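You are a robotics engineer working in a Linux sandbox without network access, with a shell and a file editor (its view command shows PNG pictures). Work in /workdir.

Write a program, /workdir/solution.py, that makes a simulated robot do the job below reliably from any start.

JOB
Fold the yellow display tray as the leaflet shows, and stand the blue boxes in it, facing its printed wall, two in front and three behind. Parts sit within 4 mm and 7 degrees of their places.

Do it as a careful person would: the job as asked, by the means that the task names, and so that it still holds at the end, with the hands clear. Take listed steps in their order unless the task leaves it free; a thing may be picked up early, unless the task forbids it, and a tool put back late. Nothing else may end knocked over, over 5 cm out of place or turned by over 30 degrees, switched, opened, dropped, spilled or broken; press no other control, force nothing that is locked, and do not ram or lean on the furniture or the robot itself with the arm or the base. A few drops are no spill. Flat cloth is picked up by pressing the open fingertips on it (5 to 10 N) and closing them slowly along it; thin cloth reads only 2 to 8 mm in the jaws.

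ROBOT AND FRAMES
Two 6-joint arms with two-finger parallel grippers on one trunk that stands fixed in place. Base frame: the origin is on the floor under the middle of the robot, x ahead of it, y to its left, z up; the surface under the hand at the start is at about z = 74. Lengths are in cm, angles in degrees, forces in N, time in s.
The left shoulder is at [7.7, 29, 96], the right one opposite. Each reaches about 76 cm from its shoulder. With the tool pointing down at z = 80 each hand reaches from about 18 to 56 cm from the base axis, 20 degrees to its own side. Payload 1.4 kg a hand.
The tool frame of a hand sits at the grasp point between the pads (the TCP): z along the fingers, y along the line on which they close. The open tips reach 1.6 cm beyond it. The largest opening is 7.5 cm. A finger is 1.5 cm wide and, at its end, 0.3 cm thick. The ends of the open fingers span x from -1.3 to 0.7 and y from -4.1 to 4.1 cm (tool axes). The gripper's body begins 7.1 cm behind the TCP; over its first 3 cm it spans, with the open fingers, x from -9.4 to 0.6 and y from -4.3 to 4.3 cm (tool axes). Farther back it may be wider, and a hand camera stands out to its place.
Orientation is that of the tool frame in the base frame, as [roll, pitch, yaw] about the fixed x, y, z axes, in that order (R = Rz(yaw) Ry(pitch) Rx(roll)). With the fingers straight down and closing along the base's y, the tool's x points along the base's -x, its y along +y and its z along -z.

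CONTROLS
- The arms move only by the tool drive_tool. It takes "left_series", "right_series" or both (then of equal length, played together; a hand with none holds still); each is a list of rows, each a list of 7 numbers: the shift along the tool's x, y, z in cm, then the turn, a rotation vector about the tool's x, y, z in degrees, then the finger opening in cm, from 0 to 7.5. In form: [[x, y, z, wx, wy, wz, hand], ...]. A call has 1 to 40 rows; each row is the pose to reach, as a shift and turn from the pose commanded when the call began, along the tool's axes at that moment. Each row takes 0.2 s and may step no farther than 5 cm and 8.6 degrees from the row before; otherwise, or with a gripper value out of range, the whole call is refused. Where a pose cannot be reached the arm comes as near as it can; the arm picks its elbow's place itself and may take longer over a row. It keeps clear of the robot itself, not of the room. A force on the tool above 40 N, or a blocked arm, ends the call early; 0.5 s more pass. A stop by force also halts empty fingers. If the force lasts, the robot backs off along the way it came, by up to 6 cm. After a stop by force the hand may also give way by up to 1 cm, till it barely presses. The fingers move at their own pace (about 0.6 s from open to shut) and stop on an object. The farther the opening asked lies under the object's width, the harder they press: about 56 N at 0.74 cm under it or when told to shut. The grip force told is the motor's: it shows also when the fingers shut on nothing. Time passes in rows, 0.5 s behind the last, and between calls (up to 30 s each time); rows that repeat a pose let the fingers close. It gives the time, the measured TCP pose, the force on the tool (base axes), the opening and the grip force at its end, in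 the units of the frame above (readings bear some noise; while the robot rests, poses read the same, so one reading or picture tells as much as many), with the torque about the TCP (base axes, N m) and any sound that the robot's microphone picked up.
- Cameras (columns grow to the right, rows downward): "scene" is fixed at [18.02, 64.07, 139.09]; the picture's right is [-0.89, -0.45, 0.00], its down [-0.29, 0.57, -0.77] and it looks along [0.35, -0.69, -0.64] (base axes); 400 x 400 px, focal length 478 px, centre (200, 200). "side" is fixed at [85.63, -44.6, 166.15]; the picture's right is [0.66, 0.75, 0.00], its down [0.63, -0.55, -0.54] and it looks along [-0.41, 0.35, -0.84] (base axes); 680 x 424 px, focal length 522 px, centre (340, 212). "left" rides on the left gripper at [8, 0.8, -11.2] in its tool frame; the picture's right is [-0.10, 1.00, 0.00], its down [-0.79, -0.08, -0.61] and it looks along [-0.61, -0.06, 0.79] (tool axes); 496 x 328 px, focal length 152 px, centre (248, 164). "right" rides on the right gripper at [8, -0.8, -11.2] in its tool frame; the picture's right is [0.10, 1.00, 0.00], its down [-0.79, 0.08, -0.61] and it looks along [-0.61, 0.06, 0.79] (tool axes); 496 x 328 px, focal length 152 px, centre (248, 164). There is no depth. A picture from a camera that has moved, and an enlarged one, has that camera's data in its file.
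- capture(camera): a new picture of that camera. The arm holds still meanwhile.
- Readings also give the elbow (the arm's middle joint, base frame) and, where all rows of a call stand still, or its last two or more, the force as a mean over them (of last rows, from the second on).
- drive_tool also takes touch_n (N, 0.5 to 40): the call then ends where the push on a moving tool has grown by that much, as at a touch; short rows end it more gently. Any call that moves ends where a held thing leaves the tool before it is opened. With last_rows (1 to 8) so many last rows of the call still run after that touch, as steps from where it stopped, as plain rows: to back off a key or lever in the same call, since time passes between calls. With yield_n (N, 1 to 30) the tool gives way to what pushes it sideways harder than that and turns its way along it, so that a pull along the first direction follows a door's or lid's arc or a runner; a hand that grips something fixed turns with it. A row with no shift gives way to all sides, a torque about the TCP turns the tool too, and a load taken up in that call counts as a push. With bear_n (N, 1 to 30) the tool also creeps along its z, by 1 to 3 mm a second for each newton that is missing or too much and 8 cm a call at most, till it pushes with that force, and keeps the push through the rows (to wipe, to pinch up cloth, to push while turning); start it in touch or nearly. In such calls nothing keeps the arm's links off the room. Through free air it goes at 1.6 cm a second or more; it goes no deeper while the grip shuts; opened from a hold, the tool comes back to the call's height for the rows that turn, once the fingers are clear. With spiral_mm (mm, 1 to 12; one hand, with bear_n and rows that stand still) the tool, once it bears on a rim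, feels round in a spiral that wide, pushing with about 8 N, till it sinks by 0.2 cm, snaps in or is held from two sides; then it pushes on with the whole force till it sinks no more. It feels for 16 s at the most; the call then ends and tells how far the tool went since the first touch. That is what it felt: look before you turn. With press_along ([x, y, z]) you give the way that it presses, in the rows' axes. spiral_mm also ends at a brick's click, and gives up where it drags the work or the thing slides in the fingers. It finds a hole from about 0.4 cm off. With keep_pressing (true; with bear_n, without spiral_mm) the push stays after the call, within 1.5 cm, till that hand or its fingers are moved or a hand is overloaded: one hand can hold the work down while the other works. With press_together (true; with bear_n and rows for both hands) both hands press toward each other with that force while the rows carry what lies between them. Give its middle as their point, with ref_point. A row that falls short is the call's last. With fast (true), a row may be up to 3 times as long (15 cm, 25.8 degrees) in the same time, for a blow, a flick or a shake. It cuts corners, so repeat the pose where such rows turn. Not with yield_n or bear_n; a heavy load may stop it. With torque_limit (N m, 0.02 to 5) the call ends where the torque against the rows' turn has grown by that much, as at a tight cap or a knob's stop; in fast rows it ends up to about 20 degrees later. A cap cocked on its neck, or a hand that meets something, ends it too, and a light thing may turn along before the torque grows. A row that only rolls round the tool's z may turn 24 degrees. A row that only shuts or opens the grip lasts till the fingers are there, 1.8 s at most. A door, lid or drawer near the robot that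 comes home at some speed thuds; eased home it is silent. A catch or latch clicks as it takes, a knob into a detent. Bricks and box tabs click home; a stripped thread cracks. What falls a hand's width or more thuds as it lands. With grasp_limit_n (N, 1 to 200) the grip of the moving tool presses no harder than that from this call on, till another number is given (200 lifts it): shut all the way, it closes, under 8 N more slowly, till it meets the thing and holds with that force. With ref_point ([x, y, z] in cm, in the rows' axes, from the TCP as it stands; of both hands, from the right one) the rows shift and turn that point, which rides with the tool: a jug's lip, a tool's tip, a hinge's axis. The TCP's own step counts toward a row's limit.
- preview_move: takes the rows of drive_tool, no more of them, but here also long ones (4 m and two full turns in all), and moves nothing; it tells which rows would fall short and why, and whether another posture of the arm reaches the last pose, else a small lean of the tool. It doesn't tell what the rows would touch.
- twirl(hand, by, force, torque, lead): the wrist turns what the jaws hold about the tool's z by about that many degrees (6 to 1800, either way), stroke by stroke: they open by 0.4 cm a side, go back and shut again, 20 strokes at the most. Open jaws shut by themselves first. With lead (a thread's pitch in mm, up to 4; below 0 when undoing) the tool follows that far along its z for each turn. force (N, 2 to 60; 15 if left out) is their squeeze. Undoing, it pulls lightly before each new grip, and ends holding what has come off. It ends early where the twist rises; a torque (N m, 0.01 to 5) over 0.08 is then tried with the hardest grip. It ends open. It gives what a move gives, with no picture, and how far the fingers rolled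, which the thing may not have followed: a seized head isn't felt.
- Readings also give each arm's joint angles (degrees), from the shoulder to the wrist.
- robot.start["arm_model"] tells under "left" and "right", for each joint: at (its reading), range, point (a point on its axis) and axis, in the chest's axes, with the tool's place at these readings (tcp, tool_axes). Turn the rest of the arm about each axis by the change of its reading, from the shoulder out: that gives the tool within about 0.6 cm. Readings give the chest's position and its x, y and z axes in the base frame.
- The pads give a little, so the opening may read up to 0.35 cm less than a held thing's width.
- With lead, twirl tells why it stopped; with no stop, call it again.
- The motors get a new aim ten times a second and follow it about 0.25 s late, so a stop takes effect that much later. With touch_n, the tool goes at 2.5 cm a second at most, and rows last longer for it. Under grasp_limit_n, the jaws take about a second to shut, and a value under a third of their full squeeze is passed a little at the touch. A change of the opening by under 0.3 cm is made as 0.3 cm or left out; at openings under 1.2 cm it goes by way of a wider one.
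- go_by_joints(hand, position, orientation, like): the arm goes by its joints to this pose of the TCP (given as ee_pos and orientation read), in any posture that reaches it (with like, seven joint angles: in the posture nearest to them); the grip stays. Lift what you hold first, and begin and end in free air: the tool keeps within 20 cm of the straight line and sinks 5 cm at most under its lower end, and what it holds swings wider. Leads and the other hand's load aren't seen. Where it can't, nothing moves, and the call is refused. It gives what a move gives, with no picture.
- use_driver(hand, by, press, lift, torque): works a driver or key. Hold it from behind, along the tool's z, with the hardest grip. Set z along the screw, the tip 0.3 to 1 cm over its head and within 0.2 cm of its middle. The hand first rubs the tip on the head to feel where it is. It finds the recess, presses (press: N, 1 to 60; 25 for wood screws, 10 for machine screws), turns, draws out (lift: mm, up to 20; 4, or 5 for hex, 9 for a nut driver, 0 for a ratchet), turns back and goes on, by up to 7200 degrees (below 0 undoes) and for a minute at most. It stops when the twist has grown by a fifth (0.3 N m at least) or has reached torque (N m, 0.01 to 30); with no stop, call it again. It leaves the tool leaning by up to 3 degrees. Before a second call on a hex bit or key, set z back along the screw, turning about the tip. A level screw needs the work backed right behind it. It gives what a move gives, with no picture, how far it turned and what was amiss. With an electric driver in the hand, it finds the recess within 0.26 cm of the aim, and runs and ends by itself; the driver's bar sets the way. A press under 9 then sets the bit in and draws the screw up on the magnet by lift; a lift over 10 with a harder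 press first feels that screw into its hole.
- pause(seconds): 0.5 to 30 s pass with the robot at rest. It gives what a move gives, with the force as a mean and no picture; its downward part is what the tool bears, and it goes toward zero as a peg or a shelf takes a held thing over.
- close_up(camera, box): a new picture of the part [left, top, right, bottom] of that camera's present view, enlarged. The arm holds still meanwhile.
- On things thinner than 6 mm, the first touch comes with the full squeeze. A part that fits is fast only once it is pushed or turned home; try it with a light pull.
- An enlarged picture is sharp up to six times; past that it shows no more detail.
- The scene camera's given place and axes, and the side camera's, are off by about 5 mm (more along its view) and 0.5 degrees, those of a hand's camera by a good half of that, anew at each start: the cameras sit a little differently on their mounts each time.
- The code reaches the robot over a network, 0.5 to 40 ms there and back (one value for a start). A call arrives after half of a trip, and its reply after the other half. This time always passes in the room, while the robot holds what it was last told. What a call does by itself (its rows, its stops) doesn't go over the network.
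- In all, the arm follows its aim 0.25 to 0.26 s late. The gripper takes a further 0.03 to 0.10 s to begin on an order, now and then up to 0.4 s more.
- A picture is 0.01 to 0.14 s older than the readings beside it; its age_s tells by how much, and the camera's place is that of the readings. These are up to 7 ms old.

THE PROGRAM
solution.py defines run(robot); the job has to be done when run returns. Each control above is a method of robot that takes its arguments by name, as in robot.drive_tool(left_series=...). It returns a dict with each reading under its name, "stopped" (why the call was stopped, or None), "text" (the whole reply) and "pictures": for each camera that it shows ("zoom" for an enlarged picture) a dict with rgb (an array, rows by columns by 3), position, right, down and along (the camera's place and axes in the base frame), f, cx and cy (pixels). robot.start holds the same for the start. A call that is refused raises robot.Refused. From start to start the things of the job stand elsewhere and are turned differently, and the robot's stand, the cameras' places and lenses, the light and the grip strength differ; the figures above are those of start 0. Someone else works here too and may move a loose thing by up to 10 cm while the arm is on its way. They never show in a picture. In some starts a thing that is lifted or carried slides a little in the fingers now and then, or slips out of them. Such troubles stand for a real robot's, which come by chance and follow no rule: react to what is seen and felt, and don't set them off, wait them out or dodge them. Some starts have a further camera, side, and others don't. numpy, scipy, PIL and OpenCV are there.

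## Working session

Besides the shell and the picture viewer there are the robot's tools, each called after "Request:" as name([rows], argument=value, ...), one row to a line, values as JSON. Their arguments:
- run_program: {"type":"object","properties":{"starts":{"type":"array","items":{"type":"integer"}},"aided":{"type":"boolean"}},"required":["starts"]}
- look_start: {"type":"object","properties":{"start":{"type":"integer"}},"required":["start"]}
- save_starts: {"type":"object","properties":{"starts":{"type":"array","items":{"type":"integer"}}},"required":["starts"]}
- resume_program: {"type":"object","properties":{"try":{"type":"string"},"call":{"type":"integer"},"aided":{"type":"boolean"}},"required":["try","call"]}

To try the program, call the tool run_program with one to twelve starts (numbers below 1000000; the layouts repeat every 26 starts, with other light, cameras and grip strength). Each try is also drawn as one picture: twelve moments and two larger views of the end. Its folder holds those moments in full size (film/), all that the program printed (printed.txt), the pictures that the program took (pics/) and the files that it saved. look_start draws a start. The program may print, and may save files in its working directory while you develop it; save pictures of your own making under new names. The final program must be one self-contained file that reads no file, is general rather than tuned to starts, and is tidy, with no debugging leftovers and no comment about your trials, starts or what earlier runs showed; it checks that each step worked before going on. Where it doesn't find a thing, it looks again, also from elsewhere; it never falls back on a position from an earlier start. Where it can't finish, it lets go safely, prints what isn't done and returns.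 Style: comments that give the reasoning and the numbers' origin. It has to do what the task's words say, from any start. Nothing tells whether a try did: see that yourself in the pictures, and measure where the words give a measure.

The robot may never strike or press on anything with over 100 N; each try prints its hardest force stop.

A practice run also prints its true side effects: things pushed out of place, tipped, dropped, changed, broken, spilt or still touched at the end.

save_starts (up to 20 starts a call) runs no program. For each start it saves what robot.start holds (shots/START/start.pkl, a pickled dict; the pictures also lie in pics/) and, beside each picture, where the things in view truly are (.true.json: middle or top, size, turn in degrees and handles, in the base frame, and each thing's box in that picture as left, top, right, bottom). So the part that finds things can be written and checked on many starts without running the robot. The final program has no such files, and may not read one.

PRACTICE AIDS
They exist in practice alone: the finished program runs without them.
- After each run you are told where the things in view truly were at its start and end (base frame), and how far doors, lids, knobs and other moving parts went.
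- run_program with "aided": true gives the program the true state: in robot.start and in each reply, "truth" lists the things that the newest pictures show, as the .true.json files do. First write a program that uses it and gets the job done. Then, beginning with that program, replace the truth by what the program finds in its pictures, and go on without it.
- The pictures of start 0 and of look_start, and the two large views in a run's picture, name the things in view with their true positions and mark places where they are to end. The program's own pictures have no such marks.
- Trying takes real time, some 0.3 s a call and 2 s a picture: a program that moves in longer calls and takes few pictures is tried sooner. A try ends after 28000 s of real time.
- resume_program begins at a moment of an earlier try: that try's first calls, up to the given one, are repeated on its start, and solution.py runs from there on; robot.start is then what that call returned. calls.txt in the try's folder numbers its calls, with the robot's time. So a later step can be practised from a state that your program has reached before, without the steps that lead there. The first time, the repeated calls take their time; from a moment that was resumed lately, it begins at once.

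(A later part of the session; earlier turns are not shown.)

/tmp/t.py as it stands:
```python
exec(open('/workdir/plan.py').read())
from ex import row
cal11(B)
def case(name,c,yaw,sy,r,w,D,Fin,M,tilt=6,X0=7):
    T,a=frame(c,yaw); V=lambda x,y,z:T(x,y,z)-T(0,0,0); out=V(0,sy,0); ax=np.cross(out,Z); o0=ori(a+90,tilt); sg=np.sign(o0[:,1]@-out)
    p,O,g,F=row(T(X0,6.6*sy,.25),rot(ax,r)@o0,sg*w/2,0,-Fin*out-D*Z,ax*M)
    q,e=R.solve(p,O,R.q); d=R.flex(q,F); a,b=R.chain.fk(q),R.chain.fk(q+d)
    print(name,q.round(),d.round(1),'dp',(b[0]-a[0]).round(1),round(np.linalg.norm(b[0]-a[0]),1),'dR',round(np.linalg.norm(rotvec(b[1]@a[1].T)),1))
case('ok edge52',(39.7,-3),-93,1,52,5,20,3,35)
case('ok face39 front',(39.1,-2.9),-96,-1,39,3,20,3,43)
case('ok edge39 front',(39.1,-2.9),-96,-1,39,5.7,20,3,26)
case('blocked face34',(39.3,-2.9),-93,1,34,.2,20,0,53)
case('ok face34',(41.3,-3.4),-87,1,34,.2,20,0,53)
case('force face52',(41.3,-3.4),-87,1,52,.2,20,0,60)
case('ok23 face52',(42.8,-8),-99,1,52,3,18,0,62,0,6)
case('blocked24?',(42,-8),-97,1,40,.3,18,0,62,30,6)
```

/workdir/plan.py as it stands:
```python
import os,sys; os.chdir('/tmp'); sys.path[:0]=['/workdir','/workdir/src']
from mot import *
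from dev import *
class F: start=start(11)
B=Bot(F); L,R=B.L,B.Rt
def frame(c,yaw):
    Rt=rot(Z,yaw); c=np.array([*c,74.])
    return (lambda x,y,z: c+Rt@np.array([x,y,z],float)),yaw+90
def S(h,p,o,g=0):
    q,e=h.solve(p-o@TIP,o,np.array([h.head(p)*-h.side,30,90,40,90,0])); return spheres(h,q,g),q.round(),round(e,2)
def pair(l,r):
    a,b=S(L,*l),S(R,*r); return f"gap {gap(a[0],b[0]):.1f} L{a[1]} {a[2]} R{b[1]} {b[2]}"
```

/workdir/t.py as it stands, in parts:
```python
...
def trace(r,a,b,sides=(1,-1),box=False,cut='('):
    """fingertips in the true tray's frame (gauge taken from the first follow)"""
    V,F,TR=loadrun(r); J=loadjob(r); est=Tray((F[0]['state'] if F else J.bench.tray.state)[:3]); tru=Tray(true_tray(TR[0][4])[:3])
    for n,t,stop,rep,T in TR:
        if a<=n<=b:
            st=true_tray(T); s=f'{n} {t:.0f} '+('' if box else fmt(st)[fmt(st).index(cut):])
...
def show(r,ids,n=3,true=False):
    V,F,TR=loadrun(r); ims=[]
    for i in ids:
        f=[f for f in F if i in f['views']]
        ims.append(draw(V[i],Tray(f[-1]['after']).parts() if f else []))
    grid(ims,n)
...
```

```bash
cd /workdir && export OMP_NUM_THREADS=1 && python3 -c "
from t import *
trace('072_start0',299,305,sides=(-1,),cut='W')
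trace('072_start0',341,345,sides=(-1,),cut='W')" | sed 's/ R .* L [^|]*//' | cut -c1-110;  python3 -c "
from t import *
trace('072_start0',391,398,sides=(1,))
trace('072_start0',404,410,sides=(1,),cut='E')
trace('072_start0',416,422,sides=(1,),cut='E')
show('072_start0',[24,25,8],3)" | sed 's/ L [^|]*//' | cut -c1-130
```

```text
299 562 W - 88 E -38 -34 -38 -34| [-8.1  0.6  0.2] w0.00 F[-1  2  6] 
300 564 W - 88 E -38 -34 -38 -34| [-8.7  0.6 10.9] w0.00 F[ 0  0 -3] 
301 568 W 92 - E -38 -34 -38 -| [-16.1  -9.4  11.1] w6.47 F[ 2 -2  0] 
302 569 W 92 - E -38 -34 -38 -| [-16.   -9.4   6. ] w6.47 F[ 1 -1  2] 
303 572 W 92 - E -38 -34 -38 -| [-16.8  -6.5   2.1] w2.57 F[-2  2  1] 
304 576 W - - E -38 -34 -38 -34| [-11.7  -2.    1.8] w0.00 F[-6  3  2] 
305 580 W - - E -38 -34 -38 -34| [-12.2  -1.7   8. ] w2.50 F[ 0  0 -2] 
341 668 W 92 - E -38 -34 -33 -| [-16.2  -9.3  11.1] w6.50 F[ 3 -1  0] 
342 669 W 92 - E -38 -34 -33 -| [-16.2  -9.2   6. ] w6.50 F[0 0 1] 
343 673 W 92 - E -38 -34 -11 -| [-17.   -6.8   2. ] w2.31 F[-1  1  0] 
344 677 W - - E -38 -34 90 -34| [-11.   -1.3   2. ] w0.23 F[-3  2  2] 
345 681 W 91 87 E -38 -34 162 -| [-5.5 -5.2  2.1] w0.23 F[ 3 -4  2] 
391 800 (37.3 -1.7 -91.0) W 90 88 E - - 84 83 R -0 0 21| [24.  -0.1 11.5] w0.00 F[ 2 -1  0] 
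392 802 (37.3 -1.7 -91.0) W 90 88 E - - 84 83 R -0 0 21| [24.  -0.1  2.5] w0.00 F[0 1 3] 
393 806 (37.5 -1.1 -90.0) W 88 - E 90 90 84 83 R 89 9 39| [ 9.9 -0.4  7.5] w0.00 F[-4 -2  2] 
394 813 (37.5 -1.1 -90.0) W 88 86 E 86 - 84 83 R 47 9 69| [19.4 -0.6  7.7] w4.37 F[-1  1 -3] 
395 817 (37.5 -1.1 -90.0) W 88 - E 90 89 84 83 R 88 17 128| [10.2 -0.4  2.3] w3.69 F[-4 -1  4] 
396 821 (37.5 -1.1 -90.0) W 88 - E 90 90 84 83 R 90 58 122| [10.9 -0.5  1.8] w0.86 F[-3 -2 13] 
397 823 (37.5 -1.1 -90.0) W 88 - E 90 90 84 83 R 90 58 121| [10.9 -0.4  2. ] w0.86 F[1 0 0] 
398 827 (37.5 -1.1 -90.0) W 88 86 E 86 - 84 83 R 52 30 73| [11.8 -0.4 12. ] w3.46 F[ 0  0 -2] 
404 838 E - - 84 83 R 52 30 73| [24.5 -0.2  2.5] w0.00 F[-2  1  2] 
405 843 E 86 85 84 83 R 56 30 75| [9.7 0.3 7. ] w0.00 F[ 1 -1 -1] 
406 850 E - 84 84 83 R 50 30 73| [19.3 -0.1  7.8] w4.37 F[-3  1  0] 
407 854 E 150 152 84 83 R 62 28 93| [11.6 -0.2  5.3] w3.77 F[-3 -6 20] 
408 858 E 88 88 84 83 R 54 42 80| [12.3 -0.2  4.9] w0.29 F[-3 -3 30] 
409 860 E 88 86 84 83 R 53 38 82| [12.6 -0.   5.5] w0.34 F[-2 -1 -1] 
410 862 E - 86 84 83 R 52 30 73| [12.  -0.  12.1] w3.54 F[-1  0 -2] 
416 874 E - - 84 83 R 52 30 73| [24.1 -0.3  2.5] w0.00 F[-2  3  2] 
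417 879 E 88 86 84 83 R 57 30 74| [9.3 0.3 7. ] w0.00 F[-3 -3  0] 
418 886 E - 85 84 83 R 49 30 73| [18.9  0.   7.8] w4.45 F[ 2  0 -2] 
419 890 E 136 158 84 83 R 64 25 96| [11.5 -0.2  5.2] w4.03 F[-2 -7 19] 
420 894 E 85 86 84 83 R -0 55 127| [15.  -0.4  0.7] w0.16 F[ 4 -4  7] 
421 897 E 85 86 84 83 R -0 44 128| [15.5 -0.3  1. ] w0.21 F[-2 -1  2] 
422 900 E 85 89 84 83 R - 30 74| [11.7  0.1 12.1] w3.51 F[ 3  0 -2] 
```

View /workdir/pics/m.png

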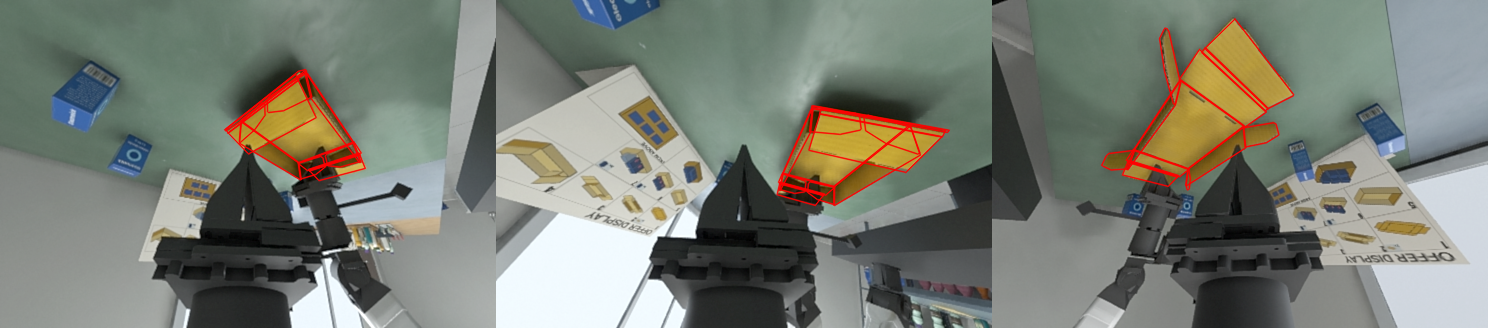

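```bash
cd /workdir && ls && wc -l prog/*.py
```

```text
bx.py
col.py
dev.py
ed.py
fitcal.py
hooks.py
lay.py
ls.py
mk.sh
mock.py
o.py
pics
plan.py
prog
rect.py
runs
shots
solution.py
src
start0
t.py
t1.py
t2.py
t3.py
t4.py
t5.py
t6.py
t7.py
t8.py
t9.py
x1.py
  393 prog/p1.py
  535 prog/p2.py
  399 prog/p3.py
  352 prog/p4.py
  109 prog/p5.py
 1788 total
```

```bash
cd /workdir && cat prog/p4.py
```

```text
# ---------------------------------------------------------------- folding

def finger_at(point, R, side, gap, force=(0, 0, 0), moment=(0, 0, 0), width=None, edge=0.0):
    """The pose that puts one finger's end at a point and loads it there: the finger that lies
    toward side. width is the jaws' true opening where card holds them apart."""
    width = gap if width is None else width
    lever = np.sign(R[:, 1] @ side) * width / 2 * R[:, 1] + edge * R[:, 0]
    return Pose(point - lever, R, gap, np.r_[force, np.cross(lever, force) + moment])


class Folder:
    """The folding moves, all written for the right hand in the tray's frame and mirrored.

    A crease springs back to about 0.6 * (its largest angle - 15), so whatever has to stand by
    itself is folded to 150 degrees or more first."""

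    ACROSS = facing(90, 6)   # jaws along the tray; the slight tilt sets the pads' corners down
    ALONG = facing(180, 6)   # jaws across the tray
    CORNER = 0.45            # from the middle of a finger's end to that corner

    # Ways of the finger nearer the tray's middle round an end wall, as (distance beyond the end's
    # crease, height, roll, opening, force outward, force upward).
    # Under the bent flap, then up and in till the outer wall stands against the ears:
    LIFT = [(9.3, 0.7, 38, 0, -0.5, 0), (6.6, 0.7, 38, 0, -2, 0), (6.2, 2.2, 35, 0, -1, 1.5),
            (5.3, 3.8, 28, 0, -1.5, 1.5), (4, 5.2, 22, 0, -2, 1.5), (2.1, 6.2, 15, 0, -2.5, 1),
            (-0.4, 6.5, 10, 0, -3.5, 0)]
    # Of the two creases on top the outer is the stiffer, and gives only to a push right by it:
    BREAK = [(-0.7, 6.1, 10, 0, -6, -12), (-1.1, 5.3, 10, 0, -3, -16), (-1.8, 4, 10, 0, 2, -8),
             (-1.8, 5.5, 10, 0, 0, -2), (0, 7.2, 20, 0, -2, 0), (2.2, 7.5, 30, 0, -1, 0),
             (5.5, 7, 38, 0, 0, 0), (5.5, 9, 38, 4.4, 0, 0)]
    # One finger rolls the inner wall down while the other backs the outer wall:
    ROLL = [(2, 8, 38, 4.4, -1, 0), (-1, 7.2, 36, 4.6, -1.5, -1.5), (-2.8, 5.6, 30, 4.6, -1.5, -2),
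            (-3.2, 4.2, 18, 4.4, -1, -3), (-3.2, 2.2, 0, 3.7, 0, -2)]
    # The jaws shut while they rise a little, which keeps the tabs from jamming on the floor:
    SQUEEZE = ([(-2.2, 2.2, 2, 2.5, 0, -1)] * 2 + [(-1.4, 2.4, 4, 1.6, 0, 0)] * 2
               + [(-0.85, 2.6, 2, 0.9, 0, 0)] * 2 + [(-0.55, 2.6, 0, 0.3, 0, 0)] * 4
               + [(-0.55, 1.6, -4, 0.3, 0, -12)] * 2)

    def __init__(self, bench, porter):
        self.bench, self.porter, self.body, self.arms = bench, porter, bench.body, bench.arms
        self.jammed = False  # whether a long wall was last found too low to be gathered
        self.wrung = {sy: 0 for sy in SIDES}

    @property
    def tray(self):
        return self.bench.tray

    def move(self, sx, poses, **how):
        self.body.move({self.arms[sx]: [self.tray.pose(sx, pose) for pose in poses]}, **how)

    def travel(self, sx, pose):
        """Go up from wherever the hand is, across above everything, and down to a pose."""
        arm, goal = self.arms[sx], self.tray.pose(sx, pose)
        if arm.aim.p[2] < TABLE_Z + 6.5:
            self.bench.rise(arm)
        self.body.travel({arm: goal.raised(max(0, OVER_BOXES - goal.p[2]))})
        if goal.p[2] < OVER_BOXES:
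            self.body.move({arm: [goal]}, step=2.0)

    def reaches(self, sx, pose, room=5.0):
        return self.arms[sx].reaches(self.tray.pose(sx, pose), room=room)

    def lag(self, sx):
        """Where the fingertips are, from where they were sent, in the mirrored tray's frame."""
        arm = self.arms[sx]
        return (arm.now.p - arm.aim.p) @ self.tray.R * [sx, 1, 1]

    def look(self, sx, *change):
        """Look at the tray, and at whether a box has been put in the way. A panel's angle shows
        only from beyond its edge, so the camera goes out over both corners of one end."""
        arm, bench, views = self.arms[sx], self.bench, []
        if arm.aim.p[2] < TABLE_Z + 6.5:
            bench.rise(arm)
        corners = [Pose(np.array([17.0, -1.5, 14.2]), facing(130, 22)),
                   Pose(np.array([15.2, 14.3, 14.3]), facing(175, 22, -15))]
        frame = self.tray if self.at_home(2) else Tray(HOME)
        for pose in sorted((frame.pose(sx, corner) for corner in corners),
                           key=lambda pose: -np.trace(pose.R.T @ arm.aim.R)):
            self.body.travel({arm: pose})
            views.append(self.body.look(arm))
        bench.see_tray(views, *change)
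        if find_boxes(views, self.elbow_room(), bench.boxes, 1):
            bench.count_boxes()

    def elbow_room(self):
        return footprint([self.tray.point(part) for part in ELBOW_ROOM])

    def at_home(self, slack=1.0):
        return (np.abs(self.tray.state[:3] - HOME) < slack * np.array([1.2, 2.0, 3.0])).all()

    def make_room(self):
        """See that the tray is at home, with no box in the hands' way."""
        for attempt in range(6):
            if self.at_home(1 if 0 < attempt < 3 else 2):
                self.porter.clear(self.elbow_room())
                return
            self.slide_home()
        raise Trouble("the tray would not slide")

    def slide_home(self):
        """Both hands press on the card and draw it along: the pads grip it better than it grips
        the table. To turn it they have to be far apart, on the end walls where those lie flat."""
        start = self.tray.state
        stages = [Tray(np.r_[start[:3] + t * (HOME - start[:3]), start[3:]])
                  for t in np.linspace(0, 1, 9)]
        swept = footprint([part for stage in stages for part in stage.parts()])
        self.porter.clear(distance_map(swept) < 1.5)
        near = -4.0 if start[Tray.WALLS[-1]] < 5 else -1.0
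        paths = {}
        for sx, arm in self.arms.items():
            spot = np.array([14.0 if start[Tray.ENDS[sx][0]] < 10 else 7.0, near, 0.3])
            ways = ([stage.pose(sx, Pose(spot, facing(90, tilt, 10)))
                     for stage, tilt in zip(stages, np.linspace(first, 5, 9))]
                    for first in (5, 15, 25, 35, 45))
            way = next((way for way in ways if arm.reaches(way[0].raised(11), *way)), None)
            if not way:
                raise Trouble("the tray is out of reach")
            run = way[-1].p - way[0].p
            drag = np.r_[3 * run / max(np.linalg.norm(run), 0.7) - 8 * Z, 0, 0, 0]
            paths[arm] = ([way[0].raised(11), way[0].raised(1.5), way[0],
                           way[0]._replace(load=drag * [0, 0, 1, 0, 0, 0])]
                          + [pose._replace(load=drag) for pose in way[1:]] + [way[-1]] * 2)
        low = [arm for arm in paths if arm.aim.p[2] < OVER_BOXES - 1]
        if low:
            self.bench.rise(*low)
        self.body.travel({arm: path[0] for arm, path in paths.items()})
        self.body.move({arm: path[1:2] for arm, path in paths.items()}, step=2.0)
        self.body.move({arm: path[2:] for arm, path in paths.items()}, step=0.7)
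        self.bench.rise(*paths)
        self.look(1)

    def hold(self, sx, x, y):
        """Pin the card to the table with shut fingers, unless they do so already."""
        arm = self.arms[sx]
        pose = Pose(np.array([x, y, 0.3]), facing(90, 5, 15))
        if arm.aim.load[2] < -10 and np.linalg.norm(arm.aim.p - self.tray.pose(sx, pose).p) < 1:
            return
        self.travel(sx, pose.raised(1.5))
        self.move(sx, [pose, pose._replace(load=np.r_[-20 * Z, 0, 0, 0])], step=0.7)

    def pinch_up(self, sx, crease, out, R, length, angle, roll, stiffness):
        """Lift a panel that lies too low to get a finger under. One finger pins the card just
        inside the crease, the other is drawn against the panel's edge, and the hand rolls about
        the first. stiffness (N cm a radian) is the moment that the roll is given."""
        arm, axis = self.arms[sx], np.cross(out, Z)
        pin, span = crease - 0.9 * out, length * cos(angle) + 0.9
        gap = min(7.4, span + 0.8)
        heel = 4.0 if angle < 4 else 0.0  # N on the outer finger, lest it ride over the edge

        def at(point, turn, gap, force=(0, 0, 0), moment=0.0, width=None):
            return finger_at(point, rot(axis, turn) @ R, -out, gap, force, moment * axis, width,
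                             self.CORNER)

        def pinned():
            hand = arm.now
            ends = [self.tray.local(hand.p + hand.R @ [self.CORNER, s * arm.width / 2, 0])
                    * [sx, 1, 0] + CARD * Z for s in SIDES]
            return min(ends, key=lambda end: end @ out)

        down = -(20 + heel) * Z
        self.travel(sx, at(pin + 1.5 * Z, -2, gap))
        self.move(sx, [at(pin, -2, gap), at(pin, -2, gap, down, -heel * gap)], step=0.8)
        self.move(sx, [at(pin, -2, 0.0, down, -heel * span, span)] * 6, grip=12)
        width = arm.width
        if width < span - 1.0:  # the finger missed the edge
            roll = 0
        else:
            while not self.reaches(sx, at(pin, roll, 0.0, width=width), 6) and roll > 10:
                roll -= 1
            self.move(sx, [at(pin, r, 0.0, (-3 * out - 20 * Z) * np.interp(angle + r, [30, 60], [1, 0.7]),
                              stiffness * np.radians(min(r + 2, 0.4 * (angle + r) + 7)), width)
                           for r in np.linspace(0, roll, 8)], turn=4.0)
        # Opening while rolling back, still pinning, lets the panel go without shoving the tray.
        width, pin = arm.width, pinned()
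        gaps = np.linspace(width, min(7.4, max(width + 2.5, span - 0.5)), 6)
        self.move(sx, [at(pin, r, g, -8 * Z) for r, g in zip(np.linspace(roll, roll / 2, 6), gaps)][1:],
                  turn=7.0)
        pin = pinned()
        self.move(sx, [at(pin, roll / 2, gaps[-1]), at(pin + Z, roll / 2, gaps[-1]),
                       at(pin + 7 * Z, 0, gaps[-1])], step=2.0)

    def flap_height(self, sx):
        """How high the underside of an end flap's free edge is."""
        return self.tray.end_parts(sx)[2][4:, 2].min()

    def bend_flap(self, sx):
        """Crease an end flap while the blank is flat, so that a finger can get under it later."""
        inner = Tray.ENDS[sx][2]
        self.pinch_up(sx, np.array([16.9, 0, CARD]), X, self.ACROSS, 5.6,
                      max(0, self.tray.state[inner]), 52, 35)
        self.look(sx, [inner], 22)

    def raise_wall(self, sy):
        """Take a long wall one stage further, with the right hand while the left one holds."""
        wall = Tray.WALLS[sy]
        angle = max(0, self.tray.state[wall])
        # The fingers are wedges that widen away from the robot: the back wall must pass them.
        self.hold(-1, 8.3, -2.5 if sy > 0 else 1)
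        if angle < 26 or self.jammed and angle < 45:
            self.jammed = False
            self.pinch_up(1, np.array([7, sy * WALL_Y, CARD]), sy * Y, self.ALONG, WALL, angle,
                          28 if angle < 6 else 52, 55)
            self.look(1, [wall], angle + 13)
        elif angle < 62 - 3 * self.wrung[sy]:  # a fingertip on a lower wall would slew the tray
            self.wring_wall(sy, angle)
            self.look(1, [wall], angle if self.jammed else 65)
        else:
            self.press_wall_over(sy, angle)
            ears = [Tray.EARS[sx, sy] for sx in SIDES]  # the end flaps push them out
            self.look(1, [wall] + ears, (88, -30, -30))

    def wring_wall(self, sy, angle):
        """Gather a half-raised wall upright between the jaws and roll it on, up to 140 degrees."""
        arm, out, crease = self.arms[1], sy * Y, np.array([7, sy * WALL_Y, CARD / 2])
        axis = np.cross(out, Z)
        gap, rise = min(7.4, WALL * cos(angle) + 2), 0.4 * WALL * (1 - sin(angle))

        def at(inside, up, roll, gap, push=0.0):
            return finger_at(crease - inside * out + (up + CARD / 2) * Z, rot(axis, roll) @ self.ALONG,
                             -out, gap, -push * Z, edge=self.CORNER)

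        def astride(roll, height, share=1.0, gap=0.6):
            moment = share * 55 * np.radians(0.4 * (roll + 88) + 7) * axis
            return finger_at(crease + height * rot(axis, roll) @ Z, rot(axis, roll) @ self.ALONG,
                             -out, gap, moment=moment, width=0, edge=self.CORNER)

        # The wall's edge sticks to the pad and lifts the hand, which must not hold it down.
        self.travel(1, at(0.9, 2, 0, gap))
        self.move(1, [at(0.9, 0, 0, gap), at(0.9, 0, 0, gap, 12)]
                  + [at(0.5, *stage) for stage in zip(
                      np.linspace(0, rise, 8), (4, 8, 10, 10, 10, 8, 6, 4),
                      np.linspace(gap - 1.5, 0.6, 8), (12, 10, 8, 6, 4, 2, 0, 0))]
                  + [at(0.5, rise, 4, 0.6)] * 2)
        self.jammed = arm.width > 1.5
        if self.jammed:
            self.move(1, [at(0.9, rise, 0, gap)] * 4 + [at(0.9, 7, 0, gap)])
            return
        self.wrung[sy] += 1
        height = np.clip(self.tray.local(arm.now.p)[2] - 0.5, 1.3, 2.5)
        roll = next((r for r in range(55, 20, -1) if self.reaches(1, astride(r, height))), 20)
        self.move(1, [astride(r, height) for r in np.linspace(4, roll, 9)], turn=6.0)
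        self.move(1, [astride(roll + t * (-8 - roll), height, 1 - t) for t in np.linspace(0, 1, 9)]
                  + [astride(-8, height, 0, 2.5)] * 2 + [astride(-8, 7, 0, 2.5)], step=2.0, turn=8.0)

    def press_wall_over(self, sy, angle):
        """Push a standing wall on to 150 degrees with a fingertip, so that it comes back upright.
        From 137 degrees on its ears bear on the end flaps, which takes some 20 N more."""
        out, crease, radius = sy * Y, np.array([6, sy * WALL_Y, CARD / 2]), 4.4
        last, lead = 150 if angle < 78 else 153, np.zeros(3)

        def at(turn, moment=0.0, shift=np.zeros(3)):
            along, push = out * cos(turn) + Z * sin(turn), Z * cos(turn) - out * sin(turn)
            force = moment / radius * (push - 0.3 * along)  # the downward part holds the tray
            return finger_at(crease + radius * along - CARD / 2 * push + shift, self.ALONG, out, 3.2,
                             force, edge=self.CORNER)

        self.travel(1, at(angle - 17, 0, 3 * Z))
        self.move(1, [at(angle - 17)])
        for turn in (95, 110, 122, 134, 142, 146, last):
            moment = 55 * np.radians(min(turn - angle, 0.4 * turn + 7))
            self.move(1, [at(turn, moment * np.interp(turn, [134, 148], [0.6, 1.6]), lead)])
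            lead = lead - 0.7 * out * (out @ (self.lag(1) + lead))  # keeps the tip on its arc
        self.move(1, [at(turn, 0.67 * max(0, turn - 83)) for turn in np.linspace(last, 75, 8)[1:]]
                  + [at(75, 0, 4 * Z)], step=1.5)

    def turn_ear(self, sx, sy):
        """Take an ear by its end from above and swing it to 162 degrees."""
        arm, ear = self.arms[sx], Tray.EARS[sx, sy]
        radius, height = (5.2, 2.4) if sy < 0 else (5.4, 2.7)
        crease = np.array([EAR_X, sy * WALL_Y, CARD / 2 + height])

        def at(turn, gap=0.0, bent=0.0, hand_turn=None):
            hand_turn = turn if hand_turn is None else hand_turn
            load = np.r_[0, 0, -1.0 * (gap == 0 and turn > 40), 0, 0, -sy * 8 * np.radians(bent)]
            return Pose(crease + radius * rot(Z, -sy * turn) @ X,
                        facing(90 + sy * (90 - hand_turn)), gap, load)

        # The swinging gripper overhangs the tray's middle, so the other hand holds far out.
        self.hold(-sx, 14.0 if self.tray.state[Tray.ENDS[-sx][0]] < 15 else 7.8, -0.6)
        angle = self.tray.state[ear]
        # Wide jaws gather an ear that points farther out than the wrist can turn.
        for first in np.arange(max(0, angle), 92, 2):
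            wide = at(max(min(angle + 10, 0), angle, -30), 6.5, hand_turn=first)
            if self.reaches(sx, wide, 3):
                break
        self.travel(sx, wide.raised(4))
        self.move(sx, [wide, at(max(angle, first - 10), 3, hand_turn=first)] + [at(first)] * 9, grip=15)
        # Once it is over the card, an ear hardly shows. If it is lost, the next try starts farther in.
        expected = 84
        for stage in (np.linspace(max(first, 15), 90, 6), (105, 120, 140, 162)):
            self.move(sx, [at(turn, bent=0.4 * turn + 9) for turn in stage])
            if not 0.1 < arm.width < 0.8:
                expected = min(first + 35, 65)
                break
        self.move(sx, [at(turn, bent=max(0, turn - 80)) for turn in np.linspace(stage[-1], 85, 7)]
                  + [at(83, 2.5)] * 3 + [at(83, 2.5).raised(6)])
        self.look(sx, [ear], expected)

    def close_end(self, sx):
        """Raise an end wall, roll its inner wall over the ears and press the tabs home."""
        arm, end, ears = self.arms[sx], Tray.ENDS[sx], [Tray.EARS[sx, sy] for sy in SIDES]

        def way(*points):  # 0.2 cm further out allows for the finger's thickness
            return [finger_at(np.array([END_X[0] + out + 0.2, 0, up]), facing(90, 5, roll), -X, gap,
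                              (push_out, 0, push_up))
                    for out, up, roll, gap, push_out, push_up in points]

        for sy in SIDES:
            if self.tray.state[Tray.EARS[sx, sy]] < 70 and self.tray.state[end[0]] < 15:
                self.turn_ear(sx, sy)
        self.hold(-sx, 6.5, -0.6)
        if self.tray.state[end[0]] < 80:
            self.travel(sx, *way((12.5, 2.5, 35, 0, 0, 0)))
            self.move(sx, way((12.5, 0.7, 35, 0, 0, 0), *self.LIFT))
            self.move(sx, way(*self.BREAK))
            self.move(sx, way(*self.ROLL))
            self.move(sx, way(*self.SQUEEZE))
            caught = 0.6 < arm.width < 1.3  # three layers of card and the play between them
            self.body.move({arm: [arm.now._replace(gap=0.3)] * 2})  # unload before letting go
            height = self.tray.local(arm.now.p)[2]
            self.move(sx, way(*[(-2, height, 0, 3.5, 0, 0)] * 2, (-2, 12, 0, 3.5, 0, 0)))
            self.look(sx, end, (90, 75, 105) if caught else (50, 50, 55))
        if self.tray.state[end[0]] < 15:  # ears that stand out over it wedge an end wall down
            self.tray.state[ears] = np.minimum(self.tray.state[ears], 65)
        elif self.tray.state[end[0]] >= 80:
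            if self.press_home(sx):
                held = end + ears + list(Tray.WALLS.values()) * int(self.tray.locked.any())
                self.tray.state[held], self.tray.locked[held] = 90, True
            self.look(sx)

    def press_home(self, sx):
        """Press on an end wall's top, a little harder each time, till its tabs click. The fingers'
        ends lie across the wall, which is the way that they slip off least."""
        arm = self.arms[sx]
        top = Pose(np.array([END_X[0] - 0.35, 0, 5.5]), facing(180), 1.5)
        self.travel(sx, top.raised(4))
        self.move(sx, [top.raised(0.8)])
        lead = np.zeros(3)
        for push in (4, 9, 14, 18, 22):
            lead = (lead - 0.7 * (self.lag(sx) + lead)) * [1, 1, 0]
            self.move(sx, [top._replace(p=top.p + lead, load=np.r_[-push * Z, 0, 0, 0])], step=0.4)
            if self.lag(sx)[2] < -0.8 or push >= 18 and self.clicks() >= 2:
                break
        self.bench.rise(arm)
        return self.clicks() >= 2

    def clicks(self):
        """The tabs that have clicked since the last end was locked; an end has two."""
        locked = sum(self.tray.locked[Tray.ENDS[sx][0]] for sx in SIDES)
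        return self.body.heard.count("click") - 2 * locked
```

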